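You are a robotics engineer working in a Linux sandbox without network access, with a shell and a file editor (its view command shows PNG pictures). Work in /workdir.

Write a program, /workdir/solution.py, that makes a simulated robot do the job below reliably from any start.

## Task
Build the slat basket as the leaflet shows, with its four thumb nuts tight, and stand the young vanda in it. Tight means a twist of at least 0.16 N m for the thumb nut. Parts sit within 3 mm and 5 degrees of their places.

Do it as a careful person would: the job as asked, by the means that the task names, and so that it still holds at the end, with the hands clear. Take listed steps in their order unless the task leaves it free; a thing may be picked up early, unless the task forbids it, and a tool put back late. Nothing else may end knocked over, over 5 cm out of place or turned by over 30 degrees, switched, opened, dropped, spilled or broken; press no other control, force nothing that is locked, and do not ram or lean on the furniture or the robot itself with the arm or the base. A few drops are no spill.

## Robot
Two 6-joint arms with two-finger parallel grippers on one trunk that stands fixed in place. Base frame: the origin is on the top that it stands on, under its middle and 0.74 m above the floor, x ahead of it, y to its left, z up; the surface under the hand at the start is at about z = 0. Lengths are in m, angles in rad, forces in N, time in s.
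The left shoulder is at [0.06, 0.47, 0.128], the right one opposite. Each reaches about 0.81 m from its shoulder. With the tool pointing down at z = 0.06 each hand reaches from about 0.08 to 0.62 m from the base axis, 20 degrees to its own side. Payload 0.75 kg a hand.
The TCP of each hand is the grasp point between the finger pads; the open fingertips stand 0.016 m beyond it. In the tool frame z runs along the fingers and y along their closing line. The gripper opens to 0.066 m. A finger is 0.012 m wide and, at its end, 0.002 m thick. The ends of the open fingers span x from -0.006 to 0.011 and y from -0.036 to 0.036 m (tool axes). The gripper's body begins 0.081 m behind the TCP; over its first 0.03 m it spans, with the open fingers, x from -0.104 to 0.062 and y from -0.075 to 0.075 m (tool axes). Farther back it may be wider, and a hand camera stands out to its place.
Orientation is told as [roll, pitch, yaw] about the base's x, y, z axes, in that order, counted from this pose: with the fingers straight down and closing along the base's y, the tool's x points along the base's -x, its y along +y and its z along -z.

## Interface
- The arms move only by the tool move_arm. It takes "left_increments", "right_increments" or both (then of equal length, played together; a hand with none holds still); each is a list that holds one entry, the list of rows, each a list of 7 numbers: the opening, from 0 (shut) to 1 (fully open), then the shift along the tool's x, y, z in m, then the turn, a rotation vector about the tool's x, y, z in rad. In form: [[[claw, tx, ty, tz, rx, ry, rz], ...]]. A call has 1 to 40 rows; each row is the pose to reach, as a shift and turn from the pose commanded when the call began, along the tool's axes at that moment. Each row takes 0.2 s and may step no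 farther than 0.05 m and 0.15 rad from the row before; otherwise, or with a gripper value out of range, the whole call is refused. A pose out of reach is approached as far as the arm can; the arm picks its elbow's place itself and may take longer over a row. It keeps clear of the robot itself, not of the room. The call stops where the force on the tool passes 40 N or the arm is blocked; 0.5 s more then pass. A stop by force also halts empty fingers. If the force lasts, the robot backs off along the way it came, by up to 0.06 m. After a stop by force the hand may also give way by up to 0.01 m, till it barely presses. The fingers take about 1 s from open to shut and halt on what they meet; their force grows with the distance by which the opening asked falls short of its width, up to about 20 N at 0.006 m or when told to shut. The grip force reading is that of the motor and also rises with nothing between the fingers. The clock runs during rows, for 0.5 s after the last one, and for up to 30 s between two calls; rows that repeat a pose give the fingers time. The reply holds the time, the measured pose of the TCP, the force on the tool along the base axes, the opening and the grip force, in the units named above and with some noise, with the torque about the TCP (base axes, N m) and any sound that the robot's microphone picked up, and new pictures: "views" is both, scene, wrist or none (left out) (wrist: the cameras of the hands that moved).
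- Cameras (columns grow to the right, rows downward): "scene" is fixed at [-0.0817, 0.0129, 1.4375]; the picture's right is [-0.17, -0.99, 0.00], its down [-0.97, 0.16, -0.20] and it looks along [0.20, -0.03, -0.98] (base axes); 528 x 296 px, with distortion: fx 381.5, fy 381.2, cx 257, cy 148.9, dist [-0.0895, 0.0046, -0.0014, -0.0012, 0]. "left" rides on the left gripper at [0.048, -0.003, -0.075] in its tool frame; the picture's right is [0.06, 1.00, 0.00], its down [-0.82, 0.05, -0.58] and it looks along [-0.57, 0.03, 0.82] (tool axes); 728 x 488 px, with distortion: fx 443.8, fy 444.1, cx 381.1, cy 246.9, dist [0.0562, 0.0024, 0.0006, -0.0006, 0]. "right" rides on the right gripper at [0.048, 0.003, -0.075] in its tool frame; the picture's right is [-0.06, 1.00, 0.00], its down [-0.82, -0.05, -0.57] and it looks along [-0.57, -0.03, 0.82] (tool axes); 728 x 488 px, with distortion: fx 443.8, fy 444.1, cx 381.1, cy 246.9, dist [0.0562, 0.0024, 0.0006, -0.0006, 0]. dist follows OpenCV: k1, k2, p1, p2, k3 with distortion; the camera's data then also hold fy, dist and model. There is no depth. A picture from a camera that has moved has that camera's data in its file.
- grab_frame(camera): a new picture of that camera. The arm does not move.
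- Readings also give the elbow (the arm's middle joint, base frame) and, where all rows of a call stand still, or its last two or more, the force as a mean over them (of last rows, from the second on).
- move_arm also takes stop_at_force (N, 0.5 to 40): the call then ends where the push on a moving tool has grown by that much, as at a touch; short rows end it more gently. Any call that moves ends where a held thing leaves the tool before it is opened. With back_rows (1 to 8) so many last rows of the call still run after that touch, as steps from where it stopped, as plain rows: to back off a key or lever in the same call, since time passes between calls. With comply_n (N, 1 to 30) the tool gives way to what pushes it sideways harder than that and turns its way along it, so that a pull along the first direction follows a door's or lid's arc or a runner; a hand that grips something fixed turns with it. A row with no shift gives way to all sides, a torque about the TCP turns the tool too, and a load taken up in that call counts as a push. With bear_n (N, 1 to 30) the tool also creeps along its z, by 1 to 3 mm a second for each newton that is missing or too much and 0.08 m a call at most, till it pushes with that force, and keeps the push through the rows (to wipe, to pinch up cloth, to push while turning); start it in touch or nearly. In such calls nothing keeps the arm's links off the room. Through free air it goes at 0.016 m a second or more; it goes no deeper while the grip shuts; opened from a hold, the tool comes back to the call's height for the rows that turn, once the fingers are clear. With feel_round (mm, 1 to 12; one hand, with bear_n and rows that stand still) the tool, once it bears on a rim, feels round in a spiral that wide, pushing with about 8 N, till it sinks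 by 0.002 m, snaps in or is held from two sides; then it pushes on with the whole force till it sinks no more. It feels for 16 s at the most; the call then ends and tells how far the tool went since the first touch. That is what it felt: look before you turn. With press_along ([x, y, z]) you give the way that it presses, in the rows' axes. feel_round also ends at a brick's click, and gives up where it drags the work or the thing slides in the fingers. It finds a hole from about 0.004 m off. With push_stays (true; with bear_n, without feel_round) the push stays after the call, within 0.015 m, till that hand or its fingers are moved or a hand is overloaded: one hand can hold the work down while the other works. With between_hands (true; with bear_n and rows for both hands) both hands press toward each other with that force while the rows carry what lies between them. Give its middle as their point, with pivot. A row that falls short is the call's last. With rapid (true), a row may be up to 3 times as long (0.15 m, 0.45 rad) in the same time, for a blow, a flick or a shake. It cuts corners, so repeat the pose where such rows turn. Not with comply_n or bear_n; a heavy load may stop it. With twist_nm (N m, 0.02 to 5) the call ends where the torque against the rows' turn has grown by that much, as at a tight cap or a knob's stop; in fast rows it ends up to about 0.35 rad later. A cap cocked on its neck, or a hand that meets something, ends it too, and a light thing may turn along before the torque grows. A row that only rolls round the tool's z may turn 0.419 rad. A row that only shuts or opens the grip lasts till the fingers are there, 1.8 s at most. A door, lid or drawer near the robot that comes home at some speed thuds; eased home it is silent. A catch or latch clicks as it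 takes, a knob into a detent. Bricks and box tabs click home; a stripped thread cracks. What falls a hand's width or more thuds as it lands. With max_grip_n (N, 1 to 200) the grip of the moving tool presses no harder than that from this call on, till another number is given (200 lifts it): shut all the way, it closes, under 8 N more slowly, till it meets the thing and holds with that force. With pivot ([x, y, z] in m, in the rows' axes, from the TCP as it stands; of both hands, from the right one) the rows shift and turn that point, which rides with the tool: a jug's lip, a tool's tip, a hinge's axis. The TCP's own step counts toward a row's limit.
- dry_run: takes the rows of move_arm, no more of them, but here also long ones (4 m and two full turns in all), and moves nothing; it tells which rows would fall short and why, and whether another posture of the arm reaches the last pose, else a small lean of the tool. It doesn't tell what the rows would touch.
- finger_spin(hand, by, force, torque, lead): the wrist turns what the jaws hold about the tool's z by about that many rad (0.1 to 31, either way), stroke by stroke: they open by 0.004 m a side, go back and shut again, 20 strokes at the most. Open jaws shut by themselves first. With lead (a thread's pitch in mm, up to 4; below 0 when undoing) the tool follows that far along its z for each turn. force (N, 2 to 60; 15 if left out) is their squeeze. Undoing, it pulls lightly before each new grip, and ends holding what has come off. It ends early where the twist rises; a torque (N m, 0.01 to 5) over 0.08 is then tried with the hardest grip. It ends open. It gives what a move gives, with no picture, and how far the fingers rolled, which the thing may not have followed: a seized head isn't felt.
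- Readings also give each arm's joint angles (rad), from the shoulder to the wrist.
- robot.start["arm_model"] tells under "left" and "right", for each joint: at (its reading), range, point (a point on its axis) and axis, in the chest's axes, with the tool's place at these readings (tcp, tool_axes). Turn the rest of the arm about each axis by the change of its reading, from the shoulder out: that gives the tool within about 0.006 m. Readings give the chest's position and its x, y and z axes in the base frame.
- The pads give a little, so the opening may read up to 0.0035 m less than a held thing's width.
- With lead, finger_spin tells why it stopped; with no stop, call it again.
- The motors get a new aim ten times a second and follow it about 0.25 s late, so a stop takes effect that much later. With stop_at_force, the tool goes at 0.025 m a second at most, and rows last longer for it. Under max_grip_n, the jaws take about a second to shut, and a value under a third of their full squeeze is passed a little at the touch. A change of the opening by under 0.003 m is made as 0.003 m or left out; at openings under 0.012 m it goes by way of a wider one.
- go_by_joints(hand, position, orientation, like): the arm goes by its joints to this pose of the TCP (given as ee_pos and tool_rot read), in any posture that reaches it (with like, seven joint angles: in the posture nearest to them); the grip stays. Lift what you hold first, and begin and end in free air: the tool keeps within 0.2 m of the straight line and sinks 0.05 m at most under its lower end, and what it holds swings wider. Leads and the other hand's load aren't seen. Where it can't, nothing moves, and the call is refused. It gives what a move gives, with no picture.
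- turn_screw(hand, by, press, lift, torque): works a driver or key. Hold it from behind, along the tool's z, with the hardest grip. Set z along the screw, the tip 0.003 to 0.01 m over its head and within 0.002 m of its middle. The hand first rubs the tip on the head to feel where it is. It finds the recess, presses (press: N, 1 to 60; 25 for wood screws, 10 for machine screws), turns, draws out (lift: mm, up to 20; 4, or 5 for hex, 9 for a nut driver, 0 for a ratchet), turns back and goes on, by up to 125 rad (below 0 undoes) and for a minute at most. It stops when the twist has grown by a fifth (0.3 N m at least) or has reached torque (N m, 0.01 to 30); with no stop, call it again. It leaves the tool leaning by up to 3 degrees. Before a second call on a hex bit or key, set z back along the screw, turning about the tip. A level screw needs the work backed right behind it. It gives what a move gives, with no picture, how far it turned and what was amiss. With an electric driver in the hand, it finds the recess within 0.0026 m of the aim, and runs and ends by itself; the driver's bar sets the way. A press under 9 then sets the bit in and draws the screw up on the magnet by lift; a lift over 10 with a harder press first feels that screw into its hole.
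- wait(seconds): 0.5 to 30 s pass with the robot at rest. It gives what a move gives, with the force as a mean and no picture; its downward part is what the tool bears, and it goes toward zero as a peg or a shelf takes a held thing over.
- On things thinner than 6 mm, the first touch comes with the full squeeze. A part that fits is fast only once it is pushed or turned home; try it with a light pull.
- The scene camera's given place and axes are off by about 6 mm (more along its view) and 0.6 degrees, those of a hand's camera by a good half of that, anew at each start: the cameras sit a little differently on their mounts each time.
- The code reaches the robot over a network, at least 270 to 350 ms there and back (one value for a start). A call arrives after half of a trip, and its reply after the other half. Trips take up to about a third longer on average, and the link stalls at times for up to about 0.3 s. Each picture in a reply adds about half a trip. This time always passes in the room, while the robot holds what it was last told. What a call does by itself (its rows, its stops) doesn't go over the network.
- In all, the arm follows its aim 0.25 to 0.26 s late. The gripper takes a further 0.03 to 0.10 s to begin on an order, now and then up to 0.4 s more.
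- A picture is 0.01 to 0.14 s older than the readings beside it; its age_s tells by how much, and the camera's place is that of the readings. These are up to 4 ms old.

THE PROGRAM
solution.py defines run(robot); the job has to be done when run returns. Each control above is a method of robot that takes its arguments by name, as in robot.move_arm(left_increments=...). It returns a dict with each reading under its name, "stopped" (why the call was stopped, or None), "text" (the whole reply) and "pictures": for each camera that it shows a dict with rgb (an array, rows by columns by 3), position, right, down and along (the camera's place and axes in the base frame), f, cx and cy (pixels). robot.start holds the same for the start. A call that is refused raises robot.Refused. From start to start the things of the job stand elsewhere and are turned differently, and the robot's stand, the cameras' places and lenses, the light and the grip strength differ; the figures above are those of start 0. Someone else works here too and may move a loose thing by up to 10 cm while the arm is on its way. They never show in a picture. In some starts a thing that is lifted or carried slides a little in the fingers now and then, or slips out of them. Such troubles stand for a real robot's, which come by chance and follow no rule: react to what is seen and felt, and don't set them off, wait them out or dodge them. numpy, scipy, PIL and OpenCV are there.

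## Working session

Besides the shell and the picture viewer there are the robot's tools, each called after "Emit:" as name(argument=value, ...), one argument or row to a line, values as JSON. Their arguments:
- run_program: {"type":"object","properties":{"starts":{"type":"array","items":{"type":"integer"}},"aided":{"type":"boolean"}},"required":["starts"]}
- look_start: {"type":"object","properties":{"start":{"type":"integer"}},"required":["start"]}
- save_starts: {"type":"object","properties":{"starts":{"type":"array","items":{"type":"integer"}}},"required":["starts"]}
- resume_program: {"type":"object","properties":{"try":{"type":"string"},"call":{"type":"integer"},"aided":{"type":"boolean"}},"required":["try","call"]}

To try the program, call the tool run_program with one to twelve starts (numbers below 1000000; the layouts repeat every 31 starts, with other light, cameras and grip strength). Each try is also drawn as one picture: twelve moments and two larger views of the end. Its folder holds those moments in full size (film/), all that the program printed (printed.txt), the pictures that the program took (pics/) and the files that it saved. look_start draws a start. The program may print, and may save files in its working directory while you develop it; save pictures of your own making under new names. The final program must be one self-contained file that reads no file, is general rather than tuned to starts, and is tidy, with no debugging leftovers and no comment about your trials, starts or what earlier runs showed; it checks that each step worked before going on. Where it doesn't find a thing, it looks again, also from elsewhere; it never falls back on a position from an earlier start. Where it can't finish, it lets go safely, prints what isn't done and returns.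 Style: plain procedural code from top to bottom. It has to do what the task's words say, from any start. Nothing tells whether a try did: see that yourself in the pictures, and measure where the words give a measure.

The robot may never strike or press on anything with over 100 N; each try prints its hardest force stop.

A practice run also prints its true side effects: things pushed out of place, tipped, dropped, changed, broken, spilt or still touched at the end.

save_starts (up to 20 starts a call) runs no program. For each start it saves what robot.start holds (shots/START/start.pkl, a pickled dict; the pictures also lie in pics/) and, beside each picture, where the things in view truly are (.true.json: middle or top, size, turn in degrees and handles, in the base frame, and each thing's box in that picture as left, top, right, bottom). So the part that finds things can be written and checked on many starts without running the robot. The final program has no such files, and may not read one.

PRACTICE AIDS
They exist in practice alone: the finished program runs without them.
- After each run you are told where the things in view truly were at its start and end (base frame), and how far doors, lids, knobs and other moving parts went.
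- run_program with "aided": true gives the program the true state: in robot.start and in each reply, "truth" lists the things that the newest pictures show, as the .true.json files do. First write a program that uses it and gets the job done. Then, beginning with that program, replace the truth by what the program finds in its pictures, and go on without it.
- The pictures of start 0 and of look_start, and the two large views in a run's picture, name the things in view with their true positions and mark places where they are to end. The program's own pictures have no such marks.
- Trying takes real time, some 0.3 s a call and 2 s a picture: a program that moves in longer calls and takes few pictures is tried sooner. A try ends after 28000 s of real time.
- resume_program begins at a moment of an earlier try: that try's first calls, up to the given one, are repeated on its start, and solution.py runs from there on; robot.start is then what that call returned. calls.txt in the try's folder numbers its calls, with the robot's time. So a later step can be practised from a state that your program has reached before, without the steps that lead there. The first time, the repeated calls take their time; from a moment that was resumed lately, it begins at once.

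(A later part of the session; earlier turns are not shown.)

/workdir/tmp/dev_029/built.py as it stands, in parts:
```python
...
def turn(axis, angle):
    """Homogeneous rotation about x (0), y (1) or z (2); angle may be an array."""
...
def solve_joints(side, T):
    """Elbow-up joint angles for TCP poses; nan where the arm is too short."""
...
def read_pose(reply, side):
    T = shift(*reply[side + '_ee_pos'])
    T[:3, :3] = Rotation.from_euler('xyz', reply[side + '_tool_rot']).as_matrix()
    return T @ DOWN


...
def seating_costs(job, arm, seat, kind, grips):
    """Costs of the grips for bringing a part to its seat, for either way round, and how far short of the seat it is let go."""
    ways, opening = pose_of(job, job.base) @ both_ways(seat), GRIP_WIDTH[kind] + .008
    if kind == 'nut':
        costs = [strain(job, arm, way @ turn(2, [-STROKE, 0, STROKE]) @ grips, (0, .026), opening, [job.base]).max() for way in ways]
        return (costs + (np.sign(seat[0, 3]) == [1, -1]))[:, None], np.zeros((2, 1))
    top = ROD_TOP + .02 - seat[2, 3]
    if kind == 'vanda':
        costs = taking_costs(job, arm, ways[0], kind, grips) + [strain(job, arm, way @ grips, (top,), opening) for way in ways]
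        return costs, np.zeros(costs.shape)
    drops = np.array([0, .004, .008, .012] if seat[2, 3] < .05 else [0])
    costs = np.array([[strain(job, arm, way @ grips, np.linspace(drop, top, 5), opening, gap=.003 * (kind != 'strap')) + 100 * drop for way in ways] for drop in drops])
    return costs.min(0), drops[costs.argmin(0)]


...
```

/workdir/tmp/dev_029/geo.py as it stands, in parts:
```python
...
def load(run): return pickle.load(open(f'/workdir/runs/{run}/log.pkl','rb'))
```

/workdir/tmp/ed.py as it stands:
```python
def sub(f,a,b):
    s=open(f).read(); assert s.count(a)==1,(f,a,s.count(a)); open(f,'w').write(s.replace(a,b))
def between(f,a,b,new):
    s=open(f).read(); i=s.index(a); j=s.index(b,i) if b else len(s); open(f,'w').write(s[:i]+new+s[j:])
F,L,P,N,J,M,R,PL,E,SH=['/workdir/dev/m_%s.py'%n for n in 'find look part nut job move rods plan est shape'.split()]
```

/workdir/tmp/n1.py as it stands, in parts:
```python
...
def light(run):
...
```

```bash
cd /workdir; cat dev/m_rods.py; cat tmp/n1.py; cat dev/rec.py | head -60
```

```text
from m_part import *

# ---------------------------------------------------------------- threading a part onto the rods

def holes_of(kind):
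    return HOLES[:1] * 0 if kind == 'nut' else HOLES


def shoulder_lever(job, arm):
    return norm((tool_pose(job, arm) @ arm.load.pose)[:2, 3] - SHOULDER[arm.side][:2])


def seat_joints(job, arm, seat, z):
    return joints_for(job, arm.side, shift(z=z - seat[2, 3]) @ pose_of(job, job.base) @ seat @ inverse(arm.load.pose))


def aim_errors(job, arm, seat, q):
    """How the holes miss the rods and how the part is tilted, once the shoulder alone has lowered it to their tips."""
    for _ in range(2):
        T = true_pose(job, arm.side, q) @ arm.load.pose
        q = q + [0, (T[2, 3] - ROD_TOP) / shoulder_lever(job, arm), 0, 0, 0, 0]
    T, holes = true_pose(job, arm.side, q) @ arm.load.pose, holes_of(arm.load.kind)
    return (carry(T, holes) - carry(pose_of(job, job.base) @ seat, holes))[:, :2].ravel(), T[:2, 2]


def aim(job, arm, seat, tolerance):
    """Trims the joints till the holes are over the rods, with the wrist alone where that tilts the part little."""
    for _ in range(9):
        miss, tilt = aim_errors(job, arm, seat, arm.q)
        log('  aim', miss * 1000, np.degrees(tilt))  #D
        if norm(miss.reshape(-1, 2)).max() < tolerance and norm(tilt) < .03:
            return True
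        slopes = [np.concatenate(aim_errors(job, arm, seat, arm.q + d)) - np.r_[miss, tilt] for d in np.eye(6) * 1e-4]
        scale = np.r_[np.full(len(miss), .0002), .012, .012]
        J, error = np.transpose(slopes) * 1e4 / scale[:, None], np.r_[miss, tilt] / scale
        for joints in ([3, 4, 5], [0, 2, 3, 4, 5]):
            change, A = np.zeros(6), J[:, joints]
            change[joints] = -np.linalg.solve(A.T @ A + np.eye(len(joints)) / .04 ** 2, A.T @ error)
            if norm(error + J @ change) < 2:
                break
        change[np.abs(change) < .0008] = 0
        lift = (tool_pose(job, arm) - true_pose(job, arm.side, arm.q + change))[2, 3]
        change[1] = -lift / shoulder_lever(job, arm) * (lift > .002)
        before = arm.q  #D
        if not nudge(job, arm, change):
            return False
        log('    change', change * 1000, 'got', (arm.q - before) * 1000)  #D
    return False


def load_height(job, arm):
    """The height of the held part's underside at its higher hole."""
    return carry(tool_pose(job, arm) @ arm.load.pose, holes_of(arm.load.kind))[:, 2].max()


def basket_in_place(job, arm):
    """Measures the basket past the held part, in the hand's latest picture; false if it isn't there."""
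    held = inverse(camera_mount(arm.side, job.mean[ARM_SLOT[arm.side]])) @ arm.load.pose
    support = locate_basket(job, arm.view, [(SHAPES[arm.load.kind][1] + [0, 0, 0, .003, .003, .003], held)], .005)
    return support is None or support > .45


def hover_over(job, arm, seat):
    """Brings the held part level over the rods and measures it and the basket there."""
    for _ in range(3):
        q = seat_joints(job, arm, seat, ROD_TOP)
        q[1] -= .014 / norm(forward(arm.side, q)[:2, 3] - SHOULDER[arm.side][:2])
        if joint_room(q) < 0 or not travel(job, arm, q, True) or not check_load(job, arm):
            return False
        if norm((tool_pose(job, arm) @ arm.load.pose)[:2, 2]) < .1:
            return basket_in_place(job, arm)
    return False


def sink_to(job, arm, z):
    """Lowers the held part by the shoulder alone, making up once or twice for what friction holds back."""
    for _ in range(3):
        gap = (tool_pose(job, arm) @ arm.load.pose)[2, 3] - z
        if gap > .002:
            before = arm.q[1]  #D
            nudge(job, arm, np.array([0, min(gap, .06 if _ == 0 else .004) / shoulder_lever(job, arm), 0, 0, 0, 0]), int(gap / .004) + 1)
            log('  sink', gap * 1000, 'got', (arm.q[1] - before) * shoulder_lever(job, arm) * 1000, 'lead', (arm.command - arm.q) * 1000, arm.force)  #D
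    take_picture(job, arm)


def engage(job, arm, seat, depth):
    """Lowers the held part that far over the rods' tips, and tries again if it stands on them or has missed them."""
    for _ in range(4):
        job.base_known = False
        if not hover_over(job, arm, seat):
            return False
        aim(job, arm, seat, .0006)
        sink_to(job, arm, ROD_TOP - depth)
        base_may_have_moved(job, .0007)
        held = check_load(job, arm) and basket_in_place(job, arm)
        held and log('engage', (load_height(job, arm) - ROD_TOP) * 1000, aim_errors(job, arm, seat, arm.q)[0] * 1000, arm.force)  #D
        if held and load_height(job, arm) < ROD_TOP - .003 and np.abs(aim_errors(job, arm, seat, arm.q)[0]).max() < .0045:
            return True
        straight(job, arm, shift(z=.025) @ tool_pose(job, arm))
        if not arm.load:
            break
    return False


def thread_on(job, arm, seat, drop):
    """Lowers the held slat or strap down the rods to its seat and lets go."""
    if not engage(job, arm, seat, .009):
        return False
    for _ in range(2):
        z = (tool_pose(job, arm) @ arm.load.pose)[2, 3]
        if z > seat[2, 3] + drop + .002:
            follow(job, arm, [seat_joints(job, arm, seat, z) for z in np.linspace(z, seat[2, 3] + drop, 6)[1:]], .007, free=False)
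    log('seated', (load_height(job, arm) - seat[2, 3] - drop) * 1000, (tool_pose(job, arm) @ arm.load.pose - pose_of(job, job.base) @ seat)[:2, 3] * 1000, arm.force)  #D
    let_go(job, arm, ROD_TOP + .025 - seat[2, 3] + .03 * (arm.load.kind == 'strap'))
    base_may_have_moved(job, .002)
    return True


def find_on_rods(job, arm, kind, seat):
    """The pose, in the base's frame, in which new pictures show the part on or over its seat; None if they don't."""
    poses, rise = [], ROD_TOP - seat[2, 3]
    spread = body_spread(.0005, .0005, .003, .003, .003, .003) if kind == 'nut' else body_spread(.001, .001, .002, .01, .02, .01)
    while len(poses) < 3 and check_basket(job, arm, carry(seat, SHAPES[kind][0][::2 if kind == 'nut' else 8, :3]), poses):
        poses.append(tool_pose(job, arm))
        T = inverse(camera_of(job, arm.view)) @ pose_of(job, job.base)
        lifts = [(0, 0)] + [(a, b) for a in np.linspace(0, rise, 4) for b in np.linspace(0, rise, 4) if len(poses) > 1 and abs(a - b) < .06 * (kind != 'nut') + .001]
        starts = [T @ seat @ shift(z=(a + b) / 2) @ turn(1, np.arctan2(a - b, 2 * PITCH)) for a, b in lifts]
        fits = [fit_edges(arm.view, SHAPES[kind], start, spread, [(basket_shape(job)[1], T)], reach=10) for start in starts]
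        fit = max(filter(None, fits), key=lambda fit: fit.support + .1 * (fit is fits[0]), default=None)
        log('verify', *(fit and (fit.count, fit.support, pose_twist(inverse(T @ seat) @ fit.T) * 1000) or ()), 'base', job.mean[job.base.slot] * 1000)  #D
        fit and picture('verify', overlay(arm.view, fit))  #D
        if fit and fit.support > .7 and (kind != 'strap' or looks_like(job, arm.view, fit.T, kind)) and (len(poses) > 1 or on_seat(kind, inverse(T) @ fit.T, seat)):
            return inverse(T) @ fit.T
    return None


def on_seat(kind, T, seat):
    return T is not None and (carry(T, holes_of(kind))[:, 2] - seat[2, 3]).max() < .0028


def set_bar(job, plan):
    """Threads the held slat or strap on; one that is left hanging on the rods is entered as a stray."""
    kind = plan.arm.load.kind
    if not thread_on(job, plan.arm, plan.seat, plan.drop):
        return False
    T = find_on_rods(job, plan.arm, kind, plan.seat)
    if T is not None and not on_seat(kind, T, plan.seat):
        add_thing(job, kind, pose_of(job, job.base) @ T, stray=True)
    return on_seat(kind, T, plan.seat)
import sys,pickle,os; sys.path.insert(0,'dev')
import numpy as np
from m_kin import *
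np.set_printoptions(precision=1,suppress=True,linewidth=220)
def light(run):
    p=f'/workdir/runs/{run}/light.pkl'
    if os.path.exists(p): return pickle.load(open(p,'rb'))
    L=[]
    with open(f'/workdir/runs/{run}/log.pkl','rb') as f:
        while True:
            try: n,kw,r=pickle.load(f)
            except (EOFError,pickle.UnpicklingError): break
            r=dict(r); r['pics']=list(r.pop('pictures',{})); L.append((n,kw,r))
    pickle.dump(L,open(p,'wb')); return L
if __name__=='__main__':
  L=light(sys.argv[1]); a,b=int(sys.argv[2]),int(sys.argv[3]); side=sys.argv[4]
  for k in range(a,b):
    n,kw,r=L[k]
    T=read_pose(r,side); q=solve_joints(side,T)
    inc=kw.get(side+'_increments')
    print(k,n[:4],'rows',len(inc[0]) if inc else '-', 't',r['t'],'p',T[:3,3]*1000,'q',q*1000,'w',round(r[side+'_grip_width']*1000,1),'g',r[side+'_gripper_force'],'F',np.array(r[side+'_force']),'M',np.array(r[side+'_moment'])*100,r['pics'])
import pickle,time,os,re
LIMIT=[6000]
class Rec:
    """records all calls and replies"""
    def __init__(s,robot):
        s._r=robot; s.start=robot.start; s.Refused=robot.Refused; s.f=open('log.pkl','wb'); s.n=0; s.put('start',{},robot.start); s.t0=time.time(); s.last=robot.start
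    def put(s,name,kw,r): pickle.dump((name,kw,r),s.f); s.f.flush(); s.n+=1
    def __getattr__(s,name):
        def call(**kw):
            if time.time()-s.t0>LIMIT[0]: raise RuntimeError('real time limit')
            r=getattr(s._r,name)(**kw); s.put(name,kw,r); s.last=r if 't' in r else s.last
            for k in r:
                if not re.match('left|right|chest|stop|text|pictures|t$|taken|truth',k):
                    import dbg; dbg.log('EXTRA',k,r[k])
            return r
        return call
def load(run):
    L=[]
    with open(os.path.join('/workdir/runs',run,'log.pkl'),'rb') as f:
        while True:
            try: L.append(pickle.load(f))
            except (EOFError,pickle.UnpicklingError): return L
```

```bash
cd /workdir; python3 - <<'E'
import pickle
import numpy as np
for n in (0,5,13,55):
  s=pickle.load(open(f'/workdir/shots/{n}/start.pkl','rb'))
  for side in ('left','right'):
    m=s['arm_model'][side]
    print(side, m['at'], m['range'])
E
sed -n 340,372p runs/029_start44/dbg.txt | cut -c1-220
python3 - <<'E'
import sys; sys.path.insert(0,'/workdir/tmp'); sys.path.insert(0,'/workdir/dev')
from n1 import *
np.set_printoptions(precision=3)
L=light('029_start44')
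for k in range(285,300):
    n,kw,r=L[k]
    print(k,n,solve_joints('left',read_pose(r,'left')), r['left_joint angles'])
E
```

```text
left [0.89675, 0.22724, 0.0, 1.29835, 0.00035, 1.63241, 0.89082] [[-3.05433, 3.05433], [-1.81514, 1.22173], [0.0, 0.0], [0.03491, 3.10669], [-3.05433, 3.05433], [-1.8326, 2.19911], [-3.05433, 3.05433]]
right [0.90146, 0.25796, 0.0, 1.25454, -0.0007, 1.64532, 0.89658] [[-3.05433, 3.05433], [-1.81514, 1.22173], [0.0, 0.0], [0.03491, 3.10669], [-3.05433, 3.05433], [-1.8326, 2.19911], [-3.05433, 3.05433]]
left [0.96796, 0.63041, 0.0, 0.65555, 0.00052, 1.87152, 0.96203] [[-3.05433, 3.05433], [-1.81514, 1.22173], [0.0, 0.0], [0.03491, 3.10669], [-3.05433, 3.05433], [-1.8326, 2.19911], [-3.05433, 3.05433]]
right [-0.00297, -0.06824, 0.0, 1.68913, 0.00122, 1.53519, -0.00349] [[-3.05433, 3.05433], [-1.81514, 1.22173], [0.0, 0.0], [0.03491, 3.10669], [-3.05433, 3.05433], [-1.8326, 2.19911], [-3.05433, 3.05433]]
left [0.39252, -0.38659, 0.0, 1.81392, -0.00209, 1.72439, 0.38921] [[-3.05433, 3.05433], [-1.81514, 1.22173], [0.0, 0.0], [0.03491, 3.10669], [-3.05433, 3.05433], [-1.8326, 2.19911], [-3.05433, 3.05433]]
right [0.0014, -0.06562, 0.0, 1.73084, 0.00087, 1.49121, -0.00087] [[-3.05433, 3.05433], [-1.81514, 1.22173], [0.0, 0.0], [0.03491, 3.10669], [-3.05433, 3.05433], [-1.8326, 2.19911], [-3.05433, 3.05433]]
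left [0.94213, 0.47089, 0.0, 0.92886, 0.0007, 1.75982, 0.93654] [[-3.05433, 3.05433], [-1.81514, 1.22173], [0.0, 0.0], [0.03491, 3.10669], [-3.05433, 3.05433], [-1.8326, 2.19911], [-3.05433, 3.05433]]
right [0.85678, -0.04712, 0.0, 1.41372, 0.0, 1.79001, 0.85259] [[-3.05433, 3.05433], [-1.81514, 1.22173], [0.0, 0.0], [0.03491, 3.10669], [-3.05433, 3.05433], [-1.8326, 2.19911], [-3.05433, 3.05433]]
281 727s basket fit 487 0.79 [-0.4  0.1  0.1 -1.2 -1.8  3.2]
281 727s   aim [-1.3 -0.5] [-0.1  0.1]
282 729s     change [ 0.   0.   0.   5.3 -3.6  0. ] got [ 3.9  0.9  1.5  0.8 -1.8  1.8]
282 729s   aim [-0.3  1. ] [-0.2  0.1]
283 730s     change [ 0.   0.   0.  -3.2 -3.8  0. ] got [ 1.3  3.9 -0.2 -1.1 -1.9  1.7]
283 730s   aim [0.2 1. ] [-0.2  0.2]
284 732s     change [ 0.   0.   0.  -4.6 -1.6  0.8] got [-1.6 -0.1  0.5  0.1 -2.5  1.5]
284 732s   aim [0.2 0.3] [-0.4  0.2]
285 734s   sink 18.19 got 16.39 lead [-0.9 -4.9 -8.   0.9  1.9 -0.8] [-2.7  3.1  2.4]
286 735s   sink 2.22 got 0.15 lead [-1.   0.1 -7.8  0.9  2.1 -0.9] [-3.7  3.   5.6]
287 736s   sink 2.12 got 0.18 lead [-0.9  4.8 -7.2  0.9  1.9 -0.8] [-8.7  5.5  6.2]
288 737s held 44 0.93 [ 0.2 -0.  -0.3  0.6  1.   0. ] 1
288 737s basket fit 468 0.79 [ 0.3 -0.3  0.  -3.8 -2.1  1. ]
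288 737s engage -5.14 [ 0.4 -0.4] [-7.7  5.1  7.1]
289 740s press plan right -0.24 351 spot [-41. -60. 100.] axis [ 0.2  0.4 -0.9] gap 40.00
293 750s lowered [0.3 1.  1.8]
294 752s pressed lever [   0.  -655.7 -410.9    3.7 -111.5    0. ] cmd [ 0.  52.2 22.8 -7.3 32.7  0. ] got [ 0.8 -5.  11.8 -3.  -2.7 -3.6] F [ 4.6 13.6  4.8] [-0.8 -2.1 16.7] tip [-0.7 -1.7 -1.2]
295 754s   centre [-1.1  1.2  0.7] 0.87 nut [ 60.1  58.9 106.7] z 124.97
296 756s STOPPED out of reach M [-6. 18.  3.] lead [  2.  -17.   -7.2  -0.3   2.3 389.1] 0.17 ['left hand out of reach, approached as far as the arm can: row 5 (row 5: joint 6 at its end (1 is at the shoulder); short by 
298 758s strokes 1.91 w 20.50 F [ -3.5 -11.9  -0.9]
300 762s basket followed [-0.2 -0.5] 0.15
305 775s basket fit 1056 0.79 [-1.9 -0.7 -0.8 -1.3 -0.2 10. ]
305 775s verify 64 1.00 [-0.4 -0.   5.   0.5 -0.5  0. ] base [343.5 185.5   8.2]
306 781s basket fit 1192 0.79 [ 0.8  0.8 -0.8 -3.7 -4.4  0.2]
306 781s verify 64 1.00 [-0.1 -0.5  6.2  0.2  0.4 -0. ] base [343.8 185.8   8.1]
306 781s NUT False [0.1 0.5 6.2]
310 793s lowered [0.5 0.5 0.4]
311 794s press plan right -0.04 396 spot [-41. -60. 100.] axis [ 0.1  0.4 -0.9] gap 38.31
315 804s lowered [1.2 0.6 1.9]
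316 806s pressed lever [   0.  -653.7 -400.9   27.4  -99.8    0. ] cmd [ 0.  55.2 24.5 -7.5 32.5  0. ] got [ 0.3  3.2 -5.1 -0.4 10.  -2.4] F [4.8 9.7 4.8] [ 3.9  8.3 23.1] tip [-0.7 -0.8 -1.1]
317 808s   centre [-1.5  0.9  2.3] 0.92 nut [ 60.4  59.7 105.9] z 125.80
319 812s STOPPED out of reach M [-12.  -1.   3.] lead [  0.6 -10.6  -6.8  -0.5   4.4 357.1] 0.17 ['left hand out of reach, approached as far as the arm can: row 5 (row 5: joint 6 at its end (1 is at the shoulder); short 
321 814s strokes -0.62 w 22.00 F [-3.6 -8.8 -1.1]
285 move_arm [-0.542  0.218  1.634 -0.06   1.314  2.613] [0.543, 0.218, 0.0, 1.635, 0.059, 1.312, -2.611]
286 move_arm [-0.542  0.219  1.634 -0.06   1.314  2.613] [0.543, 0.218, 0.0, 1.635, 0.059, 1.312, -2.613]
287 move_arm [-0.542  0.219  1.633 -0.06   1.314  2.613] [0.543, 0.22, 0.0, 1.634, 0.059, 1.312, -2.613]
288 move_arm [-0.542  0.22   1.633 -0.06   1.314  2.613] [0.543, 0.22, 0.0, 1.634, 0.059, 1.312, -2.613]
289 move_arm [-0.542  0.221  1.631 -0.061  1.316  2.613] [0.543, 0.22, 0.0, 1.632, 0.059, 1.314, -2.613]
290 move_arm [-0.542  0.221  1.631 -0.061  1.316  2.613] [0.543, 0.222, 0.0, 1.63, 0.059, 1.316, -2.613]
291 move_arm [-0.542  0.221  1.631 -0.061  1.316  2.613] [0.543, 0.222, 0.0, 1.63, 0.059, 1.316, -2.613]
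292 move_arm [-0.542  0.221  1.631 -0.061  1.316  2.613] [0.543, 0.222, 0.0, 1.63, 0.059, 1.316, -2.613]
293 move_arm [-0.542  0.221  1.63  -0.059  1.317  2.613] [0.541, 0.222, 0.0, 1.63, 0.059, 1.316, -2.613]
294 move_arm [-0.544  0.221  1.629 -0.059  1.318  2.613] [0.543, 0.222, 0.0, 1.63, 0.059, 1.318, -2.613]
295 move_arm [-0.542  0.221  1.629 -0.061  1.316  1.79 ] [0.543, 0.222, 0.0, 1.628, 0.061, 1.318, -1.791]
296 move_arm [-0.544  0.221  1.629 -0.059  1.319  3.054] [0.545, 0.222, 0.0, 1.628, 0.058, 1.318, -3.054]
297 go_by_joints [-0.545  0.221  1.629 -0.057  1.32   3.054] [0.545, 0.222, 0.0, 1.628, 0.056, 1.319, -3.054]
298 go_by_joints [-0.545  0.221  1.629 -0.057  1.322  3.054] [0.545, 0.222, 0.0, 1.628, 0.058, 1.321, -3.054]
299 move_arm [-0.545  0.221  1.628 -0.056  1.324  1.788] [0.545, 0.222, 0.0, 1.627, 0.056, 1.325, -1.789]
```

```bash
cd /workdir; python3 - <<'E'
import sys; sys.path.insert(0,'/workdir/tmp')
from ed import *
sub(P,"way @ turn(2, [-STROKE, 0, STROKE]) @ grips","way @ turn(2, np.linspace(-STROKE, STROKE, 7)) @ grips")
E
grep -n "LOST\|stray\|move \|put aside\|forget\|look round\|STOPPED\|gripped\|held\|CHECKP\|lowered\|take" runs/029_start52/dbg.txt | cut -c1-200 | awk 'f||/LOST/{f=1; print}' | head -80
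```

```text
99:98 309s LOST pale 0.00 [ 287.9 -158.8   65.3]
100:99 312s look round [ 287.9 -158.8] 1 []
102:100 316s take right pale 4 True [-0.  -0.1 -1. ]
103:103 321s lowered [ 0.3 -0.1  0.3]
104:104 322s gripped 15.20
105:105 324s held 130 0.96 [ 0.   0.3 -0.7  7.2 -5.9 -8.9] 1
106:106 328s held 147 0.87 [ -8.6   0.5 -25.5  -0.1 494.8  21.1] 10
107:106 328s put aside 0.03 [258.2 -92.5]
108:107 338s held 147 0.93 [-0.   0.1 -0.   4.5  0.7 -0.5] 1
109:110 343s lowered [ 0.7 -0.6  0.3]
112:114 353s take right pale 20 True [-0.   0.1 -0.4]
113:117 359s lowered [0.1 0.2 1.1]
114:118 360s gripped 15.20
115:119 362s held 137 0.96 [ 0.2  0.4 -0.1 11.5 -4.7  1.2] 1
116:120 370s held 137 0.93 [ 0.1  0.1 -0.   7.8 -0.8  0.2] 1
139:133 388s held 138 0.96 [-0.1  0.2  0.2  7.9  0.4  1.2] 1
145:137 397s CHECKPOINT p3 cpu 26 real 588 [  0.6 -13.3  -8.6   1.    0.7   1.7] [1.4 9.  5.4 2.1 3.1 2.5] [  2.6 -17.5 -14.1   1.6   6.1  -1.2] [ 2.7 11.2  8.2  3.1  2.9  3.6]
147:139 409s take left pale 9 True [ 0.5  2.7 -2.1]
148:142 414s lowered [ 0.4 -0.3 -0.3]
149:143 416s gripped 15.20
150:144 418s held 111 0.97 [-0.5 -0.   0.2 -3.5 -5.7 -0.4] 1
151:145 421s STOPPED stopped in row 8 (left hand): the held thing left the tool; the commanded pose is now the measured one M [13. -1.  0.] lead [ -14.5  151.4 -155.6   25.5   -5.1  -25.9] 0.22 []
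152:147 423s LOST pale 0.00 [309.3 125.5 171. ]
154:151 440s look round [309.3 125.5] 3 ['pale']
155:151 440s    stray fit 95 1.00 [191.4 168.4  16.3] [47.2 88.2  1.2]
156:151 440s    stray fit 183 1.00 [204.4 179.2  15.3] [-46.8 -88.4   1.1]
157:151 440s    stray fit
158:151 440s    stray fit
159:151 440s    stray fit
160:151 440s    stray fit
161:151 440s    stray fit 82 0.94 [184.  189.5  16.3] [-46.8 -88.1  -7.3]
162:151 440s    stray fit 183 0.89 [198.1 182.6  17.9] [-47.  -88.3   1.8]
164:152 452s take left pale 16 True [-0.  -0.1 -0.3]
165:155 457s lowered [ 0.4 -1.4 -0.3]
166:156 458s gripped 15.20
167:157 461s held 111 0.97 [ -0.    0.1   0.1 -12.3  -5.6   9.4] 1
168:158 464s held 104 0.94 [ -1.3  -0.2   0.3 -11.5 -10.3  -1.5] 1
181:165 474s held 104 0.92 [  0.   -0.2   0.1 -11.2  -6.9  -2.4] 1
187:169 484s CHECKPOINT p4 cpu 32 real 734 [  1.  -19.5  -6.6  -1.8  -2.4   1.4] [3.  9.5 6.  2.  5.1 2. ] [  1.7 -12.2 -11.5  -1.4   2.5   0.3] [2.9 9.9 8.8 2.4 2.  3.9]
189:169 484s move None
191:170 489s take left pale 17 True [-0.   0.  -0.8]
192:173 494s lowered [-0.3 -0.9  0.9]
193:174 496s gripped 15.20
194:175 498s held 119 0.94 [-0.5  0.  -0.6 -7.6 -4.2  2. ] 1
195:176 503s held 122 0.96 [-0.6  0.  -2.3  7.6 63.6 -2.7] 1
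202:180 509s held 122 0.96 [-0.1 -0.   0.1 -3.5  1.  -0.3] 1
208:184 518s CHECKPOINT p5 cpu 35 real 800 [ -0.5 -17.9 -14.1   1.    4.6   0.8] [ 2.2 11.   5.7  2.8  3.8  2.2] [  1.7 -12.2 -11.5  -1.4   2.5   0.3] [2.9 9.9 8.8 2.4 2.  3.9]
210:186 528s take right pale 21 True [0.1 0.1 4.1]
211:189 533s lowered [ 1.1 -0.3 -0.7]
212:190 535s gripped 15.20
213:191 538s STOPPED stopped in row 7 (right hand): the held thing left the tool; the commanded pose is now the measured one M [17. -2. -7.] lead [ -2.4 -28.8 -16.9   2.6   4.6  -6.3] 0.23 []
214:193 540s LOST pale 0.00 [236.7 -94.3  60.4]
215:194 543s look round [236.7 -94.3] 1 []
217:196 555s take right pale 7 True [ 0.7  1.2 -0.2]
218:199 560s lowered [-0.6 -0.9 -1.4]
219:200 562s gripped 15.20
220:201 564s held 128 0.96 [ 0.2  0.2 -0.3  6.6 -1.1 -4.6] 1
221:202 570s held 128 0.96 [ 0.   0.1 -0.1  8.8 -2.2  0.6] 1
235:210 581s held 128 0.93 [-0.1 -0.   0.4 -2.6  3.9  1. ] 1
241:214 590s CHECKPOINT p6 cpu 37 real 915 [  1.  -13.7 -11.2   0.9   3.4  -1.7] [ 2.5 10.   6.4  2.9  3.5  2.8] [  0.5 -17.9  -6.7   1.5   0.8   1.3] [ 2.7 11.1  8.7  2.7  2.3  2.8]
243:214 590s move None
245:216 599s take left dark 14 True [ 0.1 -0.   0.1]
246:219 604s lowered [-0.1 -0.3 -0.1]
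247:220 606s gripped 15.20
248:221 608s held 121 0.95 [ 0.7  0.1 -0.7 -8.5  0.2 -1.1] 1
249:222 613s held 122 0.90 [0.  0.  0.  1.8 0.3 0.2] 1
264:230 624s held 121 0.90 [ 0.  -0.1 -0.  -4.5 -0.5 -0.7] 1
270:234 633s CHECKPOINT p7 cpu 38 real 983 [  1.7 -20.   -8.5  -1.7  -1.8   2.9] [ 2.7 10.6  7.6  2.1  4.8  2.3] [ -0.7 -12.3  -8.5  -0.3   0.4  -0.5] [3.  9.7 8.3 2.3 2.2 2.4]
271:234 633s move None
272:234 633s move ('right', 'vanda', 18, np.float64(3.830303326045965), array([ 315.8, -295. ]), array([  2.,   0., 138.]), array([ 0.,  0., -1.]))
274:236 641s take right vanda 18 True [ 0.  0. -0.]
275:239 647s lowered [-0.5  0.3  1.3]
276:240 648s gripped 12.60
277:245 659s lowered [ 1.1 -1.9  1.3]
280:250 676s move ('right', 'dark', 19, np.float64(0.0), array([180., -20.]), array([-24. ,   0. ,  19.1]), array([-0.,  0., -1.]))
281:251 686s take right dark 19 True [0.1 0.2 0.1]
282:254 691s lowered [ 0.1  0.7 -0. ]
283:255 693s gripped 15.20
284:256 695s held 130 0.96 [ 0.1  0.2 -1.   9.5 -2.  -6.4] 1
285:257 701s held 131 0.97 [ 0.   0.1 -0.1 10.3 -2.1 -0. ] 1
```

```bash
cd /workdir; grep -n "LOST\|stray\|move \|put aside\|forget\|look round\|STOPPED\|gripped\|held\|CHECKP\|lowered\|take" runs/029_start54/dbg.txt | cut -c1-200 | awk 'f||/LOST/{f=1; print}' | head -70
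```

```text
32:60 231s LOST dark 0.00 [360.5 171.6 155.8]
34:64 249s look round [360.5 171.6] 3 ['dark']
35:64 249s    stray fit 239 0.97 [298.  228.7  15.8] [-17.1 -98.5   2.2]
36:64 249s    stray fit 183 0.98 [291.9 214.9   9.5] [16.  98.7  2.4]
37:64 249s    stray fit 169 0.84 [290.8 215.4  16.8] [14.9 98.8  3.2]
38:64 249s    stray fit 183 0.74 [270.3 217.1  12. ] [17.4 98.4  3.1]
39:64 249s    stray fit 171 0.70 [326.7 226.7  14.9] [-16.8 -98.6   0.1]
40:64 249s    stray fit 183 0.73 [307.4 211.3  11.2] [15.1 98.8  3.1]
41:64 249s    stray fit
42:64 249s    stray fit
44:66 265s take left dark 14 True [ 0.  -0.  -0.1]
45:69 270s lowered [ 0.6 -1.2 -0.9]
46:70 272s gripped 14.70
47:71 274s held 131 0.96 [ 0.1 -0.  -0.1 -0.4 -0.  -8. ] 1
48:72 277s STOPPED stopped in row 5 (left hand): the held thing left the tool; the commanded pose is now the measured one M [-19. -17.   1.] lead [ -153.3   142.8  -314.2    -1.8    60.2 -1348.7] 0.20
49:74 279s LOST dark 0.00 [435.5 147.2 126.9]
51:76 284s look round [435.5 147.2] 1 []
53:77 289s take left dark 24 True [-0.  -0.1 -0.3]
54:80 295s lowered [-0.8  0.3 -2.6]
55:81 297s gripped 14.70
56:82 299s held 128 0.96 [ 0.1  0.1  0.  -2.  -0.4  3.7] 1
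57:83 304s held 128 0.96 [ 0.1 -0.  -0.3 -3.5 -3.1 -0.2] 1
76:93 318s held 129 0.96 [-0.  -0.   0.  -4.2  0.3 -0.1] 1
82:98 330s CHECKPOINT p1 cpu 24 real 457 [  0.4 -13.9 -21.4   0.8   8.   -0.4] [ 1.8 12.9  4.6  3.1  5.2  2.2] [ -0.4  -8.4 -11.8   2.4  -1.1  -0.8] [1.3 7.6 9.9 3.  5.7 2.6]
84:100 339s take right dark 7 True [ 0.   0.  -0.1]
85:103 344s lowered [-0.2  0.   1.4]
86:104 346s gripped 14.70
87:105 348s held 148 0.95 [ 0.6  0.1  0.3 -3.5 -0.6 -3.4] 1
88:106 353s held 148 0.89 [ 0.1 -0.1 -0.2 -5.5 -2.5 -0.3] 1
110:118 370s held 148 0.89 [ 0.1  0.   0.1  4.7 -3.9 -0.8] 1
116:122 380s CHECKPOINT p2 cpu 25 real 544 [  2.4  -8.5 -13.5  -1.5   3.   -1.1] [ 2.3 11.6  6.5  2.5  4.   2.3] [ -0.6 -25.1 -12.1  -0.1   1.4  -2.4] [ 1.2  6.9 10.   3.7  5.8  2.2]
118:123 388s take right pale 2 True [-0.  -0.1 -0.2]
119:126 394s lowered [ 0.5 -0.1 -0.6]
120:127 395s gripped 14.70
121:128 398s held 139 0.92 [-0.1  0.1 -1.2 -5.8 39.5 -4.9] 1
122:129 402s held 139 0.95 [ 0.  -0.   0.1 -0.5  0.6 -0.2] 1
144:141 418s held 138 0.96 [ 0.1 -0.1  0.1 -2.1 -5.6 -1.2] 1
150:145 428s CHECKPOINT p3 cpu 29 real 633 [  2.4  -8.5 -13.5  -1.5   3.   -1.1] [ 2.3 11.6  6.5  2.5  4.   2.3] [  0.9 -18.7 -12.   -0.8   0.6   2.7] [1.7 8.9 8.9 2.9 4.9 2. ]
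152:147 441s take left pale 8 True [-0.1  0.2  0.3]
153:150 446s lowered [ 0.5  0.2 -0.3]
154:151 448s gripped 14.70
155:152 450s held 121 0.98 [-0.3 -0.   0.4 -0.8 -4.7  4.8] 1
156:153 454s held 115 0.88 [-1.3 -0.   0.4 -4.7 -8.6 -0.3] 1
178:165 470s held 115 0.88 [ 0.  -0.  -0.1 -5.1 -0.7  1.2] 1
184:169 481s CHECKPOINT p4 cpu 31 real 723 [  0.7 -16.1 -10.7   2.9   3.5  -1.9] [ 2.6 11.4  9.3  3.2  4.3  3.9] [ -2.4 -10.5 -14.9  -0.5   1.6  -0.8] [2.5 6.9 8.2 3.  5.1 2.8]
186:170 488s take left pale 13 True [ 0.1  0.  -0.3]
187:173 493s lowered [-0.6  0.2 -0.5]
188:174 495s gripped 14.70
189:175 497s held 134 0.93 [ 0.6  0.1  0.  -1.9 -3.1  4.2] 1
190:176 501s held 134 0.96 [-0.1 -0.   0.  -2.2  0.9 -0.2] 1
207:185 514s held 133 0.96 [-0.  -0.   0.  -1.4 -0.1 -0.3] 1
213:189 524s CHECKPOINT p5 cpu 33 real 812 [ -0.4 -17.4 -19.    0.4   9.5  -0.2] [ 2.3  8.3 12.2  2.9  6.4  3. ] [ -2.4 -10.5 -14.9  -0.5   1.6  -0.8] [2.5 6.9 8.2 3.  5.1 2.8]
215:191 533s take right pale 3 True [0.3 0.1 5. ]
216:194 539s lowered [ 0.7 -0.3 -0.1]
217:195 540s gripped 14.70
218:196 543s held 136 0.96 [ 0.1  0.1  0.1 -2.1 -2.6 -1.2] 1
219:197 548s held 136 0.96 [-0.1 -0.   0.1 -1.1  1.6 -0.2] 1
241:209 564s held 134 0.96 [  0.1  -0.1   0.4  -2.8 -14.6  -2. ] 1
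247:213 574s CHECKPOINT p6 cpu 35 real 896 [ -0.8 -12.9 -17.    1.8   2.9   0.1] [ 2.2  7.3 12.7  2.9  4.8  3. ] [  0.2 -19.8 -17.1  -0.4   4.8   0.2] [ 2.9  9.4 10.3  3.7  4.4  3.5]
249:214 579s take right dark 9 True [-0.   0.  -0.2]
250:217 585s lowered [-0.1  0.7 -0.1]
251:218 586s gripped 14.70
252:219 589s held 136 0.98 [-0.1  0.1  0.1 -6.1 -0.1 -8.6] 1
253:220 592s held 136 0.98 [ 0.   0.  -0.1  2.3 -0.7 -0.3] 1
268:228 604s held 136 0.97 [ 0.  -0.1 -0.1 -5.2 -0.3 -1.5] 1
274:232 612s CHECKPOINT p7 cpu 37 real 963 [ -0.8 -12.9 -17.    1.8   2.9   0.1] [ 2.2  7.3 12.7  2.9  4.8  3. ] [ -0.6 -16.  -19.4   1.8   5.9   0.6] [ 1.9 11.9  7.8  3.2  3.   3.3]
275:232 612s move ('left', 'dark', 23, np.float64(1.5), array([180.,  80.]), array([-20., -13.,   7.]), array([ 0.,  1., -0.]))
276:234 621s    stray fit 83 1.00 [285.1 216.4  14.6] [16.6 98.6  2.2]
277:234 621s take left dark 23 True [ -7.   -5.  -15.3]
278:237 627s lowered [-0.6  0.1 -0.4]
```

```bash
cd /workdir; sed -n 275,345p runs/029_start54/dbg.txt | cut -c1-200; python3 tmp/n1.py 029_start54 236 250 left | cut -c1-200; ls runs/029_start54 | grep -v "^job_" | tr '\n' ' ' | cut -c1-1500
```

```text
232 612s move ('left', 'dark', 23, np.float64(1.5), array([180.,  80.]), array([-20., -13.,   7.]), array([ 0.,  1., -0.]))
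234 621s    stray fit 83 1.00 [285.1 216.4  14.6] [16.6 98.6  2.2]
234 621s take left dark 23 True [ -7.   -5.  -15.3]
237 627s lowered [-0.6  0.1 -0.4]
238 628s gripped 12.80
239 631s held 78 1.00 [  0.7   3.1  -0.3 -15.6   0.    1.3] 1
240 638s held 79 0.99 [ 1.8  1.3 -0.1 -8.   0.9 -3.6] 1
243 644s lowered [ 0.6 -1.4  2. ]
245 647s PLAN dark 7 left 25 0.50 grip [-24.    0.   19.1] axis [ -5.    0.  -99.9] drop 0
247 662s take left dark 25 False [0. 0. 0.]
250 676s look round [180.  80.] 3 ['dark']
250 676s    stray fit 183 0.96 [174.7  83.4  12.2] [-31.6 -94.9  -0.4]
250 676s    stray fit 171 1.00 [177.   82.9  11.4] [-30.1 -95.4  -0.4]
250 676s    stray fit 241 0.78 [156.8  74.1  13.1] [33.1 94.4  0.4]
250 676s    stray fit 183 0.69 [154.   91.6  15.9] [-30.  -95.4   0.5]
250 676s    stray fit 169 0.83 [180.6  80.7  14.6] [-30.2 -93.7  17.5]
250 676s    stray fit 171 0.74 [202.6  75.4  15.2] [-31.4 -94.9   0. ]
250 676s    stray fit
250 676s    stray fit
250 676s move ('left', 'dark', 27, np.float64(2.6671430685015944), array([ 80., 140.]), array([ 46. , -14.1,   7. ]), array([-0.1,  1. , -0. ]))
251 683s    stray fit 95 1.00 [169.3  84.2  13.5] [-31.3 -95.   -0.3]
251 683s take left dark 27 True [  7.7  -2.5 -52.9]
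254 688s lowered [1.  0.4 0.2]
255 690s gripped 12.80
256 692s held 111 0.96 [-7.2  2.4 -0.1  2.3 -1.8  7.1] 1
258 707s held 111 0.95 [ -0.2   0.9  -0.2  -2.1  -1.4 -16.8] 1
261 712s lowered [-0.3 -0.6 -0.2]
263 716s PLAN dark 7 left 28 0.50 grip [-24.    0.   19.1] axis [ -5.    0.  -99.9] drop 0
264 724s take left dark 28 False [-0. -0.  0.]
267 741s look round [ 80. 140.] 3 ['dark']
267 741s    stray fit 183 0.96 [ 80.8 144.3  12.5] [ 40.6 -91.4  -1.4]
267 741s    stray fit 169 0.97 [ 79.2 142.6  10.9] [ 40.1 -91.5   4.9]
267 741s    stray fit 183 0.80 [ 64.6 136.   12. ] [ 39.6 -90.9  12.6]
267 741s    stray fit 164 0.85 [ 65.6 136.9  14.7] [ 40.2 -91.4   5.4]
267 741s    stray fit 169 0.73 [100.9 152.3  12.9] [ 40.4 -91.4   5.1]
267 741s    stray fit 239 0.84 [ 95.7 135.3  15.1] [-41.1  91.2   1.1]
267 741s    stray fit 143 0.64 [137.1 151.8  13.2] [-40.2  90.9 -10.9]
267 741s    stray fit 169 0.60 [137.3 151.4  12.3] [-39.7  90.1 -17.7]
267 741s move ('left', 'dark', 29, np.float64(1.932379298878167), array([240., -20.]), array([-20., -13.,   7.]), array([ 0.,  1., -0.]))
268 750s    stray fit 83 1.00 [ 85.2 145.3  13.8] [ 40.2 -91.5   3.5]
268 750s take left dark 29 True [-6.4 -3.2 45.8]
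271 756s lowered [-0.5 -0.6 -0.2]
272 758s gripped 12.80
273 760s held 76 1.00 [  1.    1.9  -0.3 -13.3  -2.6   0.3] 1
274 765s held 77 0.96 [ 0.7  0.4 -0.  -3.4  1.5  1.5] 1
277 771s lowered [-0.3  0.5 -0.4]
279 774s STOPPED out of reach M [-20.  -6. -24.] lead [ -64.1   42.7 -194.3    8.3  124.6   66.8] 0.18 ["left hand out of reach, approached as far as the arm can: row 4 (row 4: the arm would meet the 
281 776s PLAN dark 7 left 30 1.00 grip [-24.    0.   19.1] axis [ -5.    0.  -99.9] drop 0
282 780s take left dark 30 False [ 0.  0. -0.]
286 800s look round [240. -20.] 3 ['dark']
286 800s    stray fit 178 0.96 [260.1 -17.2  11.4] [-92.9 -36.9  -0.3]
286 800s    stray fit 164 0.99 [244.6 -21.6  12. ] [92.7 37.4 -0.4]
286 800s    stray fit 75 0.95 [371.8 -38.8   5.2] [ 6.3 15.8 98.5]
286 800s    stray fit
286 800s    stray fit
286 800s    stray fit
286 800s    stray fit
286 800s    stray fit 110 0.18 [427.4  26.1   9.7] [-8.2 -3.6 99.6]
286 800s move ('left', 'dark', 31, np.float64(1.89), array([ 80., 100.]), array([-46., -13.,   7.]), array([ 0.,  1., -0.]))
289 820s    stray fit 113 0.98 [245.  -21.1  11.3] [93.1 36.4  0.6]
289 820s take left dark 31 True [ -0.3   0.7 -15.6]
292 825s lowered [-0.3 -0.5 -0.8]
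293 827s gripped 12.80
294 829s held 82 1.00 [  0.4   0.1  -0.1  -3.9  -2.8 -34.1] 1
296 840s held 80 1.00 [  0.1   0.5  -0.1  -1.3  -0.2 -20.7] 1
299 846s lowered [ 0.3 -0.2  0.5]
301 850s PLAN dark 7 left 32 0.50 grip [-24.    0.   19.1] axis [ -5.    0.  -99.9] drop 0
303 864s take left dark 32 False [-0. -0.  0.]
306 879s look round [ 80. 100.] 3 ['dark']
306 879s    stray fit 172 0.98 [74.3 94.9 10.7] [-71.6 -69.4   7.2]
306 879s    stray fit 183 0.96 [61.1 85.5 12.2] [71.2 70.2  0.9]
236 move rows 5 t 625.0 p [262.5 227.6  37.5] q [-871.2   81.2 2154.2   -7.2  926.4 -716.7] w 29.1 g 0.0 F [-0.4 -1.1  4.5] M [23. 15. -4.] []
237 move rows 4 t 626.7 p [262.2 228.2  27.4] q [-870.4  104.7 2165.3   -8.   896.7 -718.2] w 29.1 g 0.1 F [ 1.2 -1.1  3.5] M [18. 14. -2.] []
238 move rows 2 t 628.4 p [262.  228.3  27.2] q [-867.3  105.6 2165.   -14.9  898.  -707.7] w 12.8 g 32.5 F [ 1.2 -1.   5.8] M [21.  5. -5.] []
239 move rows 7 t 630.6 p [264.1 226.3  73.9] q [-862.9   14.9 2093.2  -19.5 1053.3 -701.1] w 12.8 g 33.1 F [ 0.1 -0.9 -5.6] M [-18. -16.  -4.] ['left']
240 move rows 32 t 638.2 p [210.7  80.9  79.7] q [ -822.7   199.8  2234.5 -1508.    884.8 -2414.4] w 12.8 g 33.0 F [-5.2  6.   1.8] M [ 0. -4. -9.] ['left']
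241 move rows 4 t 640.0 p [209.3  84.6  60.1] q [ -816.6   249.9  2258.8 -1565.3   889.2 -2331.7] w 12.8 g 32.6 F [ 0.5 -2.1  2.9] M [ 22. -20.   7.] []
242 move rows 5 t 641.9 p [211.4  84.4  45.2] q [ -815.7   293.6  2262.8 -1608.6   881.7 -2275.6] w 12.8 g 32.9 F [-0.2  0.2  3.4] M [-10.  13. -22.] []
243 move rows 4 t 643.6 p [212.2  81.8  40.9] q [ -818.7   313.6  2260.7 -1639.7   883.9 -2228.9] w 12.8 g 32.5 F [-4.6  3.9  3.2] M [ 17. -17.   4.] []
244 move rows 2 t 645.1 p [212.5  81.3  40.4] q [ -818.5   317.5  2260.5 -1647.4   886.4 -2222. ] w 22.7 g 0.0 F [-4.2  4.4  3.2] M [ 19. -13.   4.] []
245 move rows 7 t 647.4 p [237.5 153.5  86.5] q [ -575.4   117.7  2341.  -1372.8  1040.7 -2355.8] w 22.7 g 0.1 F [ 5.8 -4.8 -4.6] M [  9. -16.  23.] []
246 move rows 32 t 654.8 p [178.6 143.8  79. ] q [-882.5  110.4 2095.2 -708.5 1096.6 -123. ] w 65.6 g 0.0 F [-4.2  6.8 -0.3] M [-12. -18.  19.] []
247 move rows 33 t 662.3 p [198.7  71.7  65. ] q [-1238.4   309.   1713.8     6.4  1099.4  2279. ] w 65.6 g 0.1 F [-3.3  7.8  1. ] M [20. 13.  5.] ['left']
248 move rows 9 t 665.3 p [234.7 122.6 246.2] q [-1179.4  -219.7  1838.9   170.4  1025.4  2362.3] w 65.6 g 0.1 F [ 2.3 -8.7  2.8] M [11. 15.  3.] ['left']
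249 move rows 21 t 670.8 p [185.6 279.6 215.3] q [-1017.   -567.1  2144.5    34.3  1368.2   789.1] w 65.6 g 0.1 F [ 3.2 -5.6  1.8] M [-21. -11.  -3.] ['left']
calls.txt dbg.txt dbg_0027_vanda0.jpg dbg_0036_vanda0.jpg dbg_0036_vanda1.jpg dbg_0036_vanda2.jpg dbg_0043_held.jpg dbg_0045_held.jpg dbg_0057_held.jpg dbg_0061_basket.jpg dbg_0071_held.jpg dbg_0075_basket.jpg dbg_0082_held.jpg dbg_0083_basket.jpg dbg_0083_held.jpg dbg_0093_basket.jpg dbg_0093_held.jpg dbg_0098_basket.jpg dbg_0098_verify.jpg dbg_0105_held.jpg dbg_0106_basket.jpg dbg_0106_held.jpg dbg_0118_basket.jpg dbg_0118_held.jpg dbg_0122_basket.jpg dbg_0122_verify.jpg dbg_0128_held.jpg dbg_0129_basket.jpg dbg_0129_held.jpg dbg_0141_basket.jpg dbg_0141_held.jpg dbg_0145_basket.jpg dbg_0145_verify.jpg dbg_0152_held.jpg dbg_0153_basket.jpg dbg_0153_held.jpg dbg_0165_basket.jpg dbg_0165_held.jpg dbg_0169_basket.jpg dbg_0169_verify.jpg dbg_0175_held.jpg dbg_0176_basket.jpg dbg_0176_held.jpg dbg_0185_basket.jpg dbg_0185_held.jpg dbg_0189_basket.jpg dbg_0189_verify.jpg dbg_0196_held.jpg dbg_0197_basket.jpg dbg_0197_held.jpg dbg_0209_basket.jpg dbg_0209_held.jpg dbg_0213_basket.jpg dbg_0213_verify.jpg dbg_0219_held.jpg dbg_0220_basket.jpg dbg_0220_held.jpg dbg_0228_basket.jpg dbg_0228_held.jpg dbg_0232_basket.jpg dbg_0232_verify.jpg dbg_0234_stray.jpg dbg_0239_held.jpg dbg_0240_held.jpg dbg_0251_stray.jpg dbg_0256_held.jpg dbg_0258_held.jpg dbg_0268_stray.jpg dbg_0273_held.jpg dbg_0274_held.jpg dbg_0289_stray.jpg dbg_0294_held.jpg dbg_0296_held.jpg dbg_0308_stray.jpg dbg_0313_held.jpg dbg_0315_held.jpg dbg_0327_stray.jpg dbg_0332_held.jpg dbg_0333_held.jpg film film.png light.pk
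```

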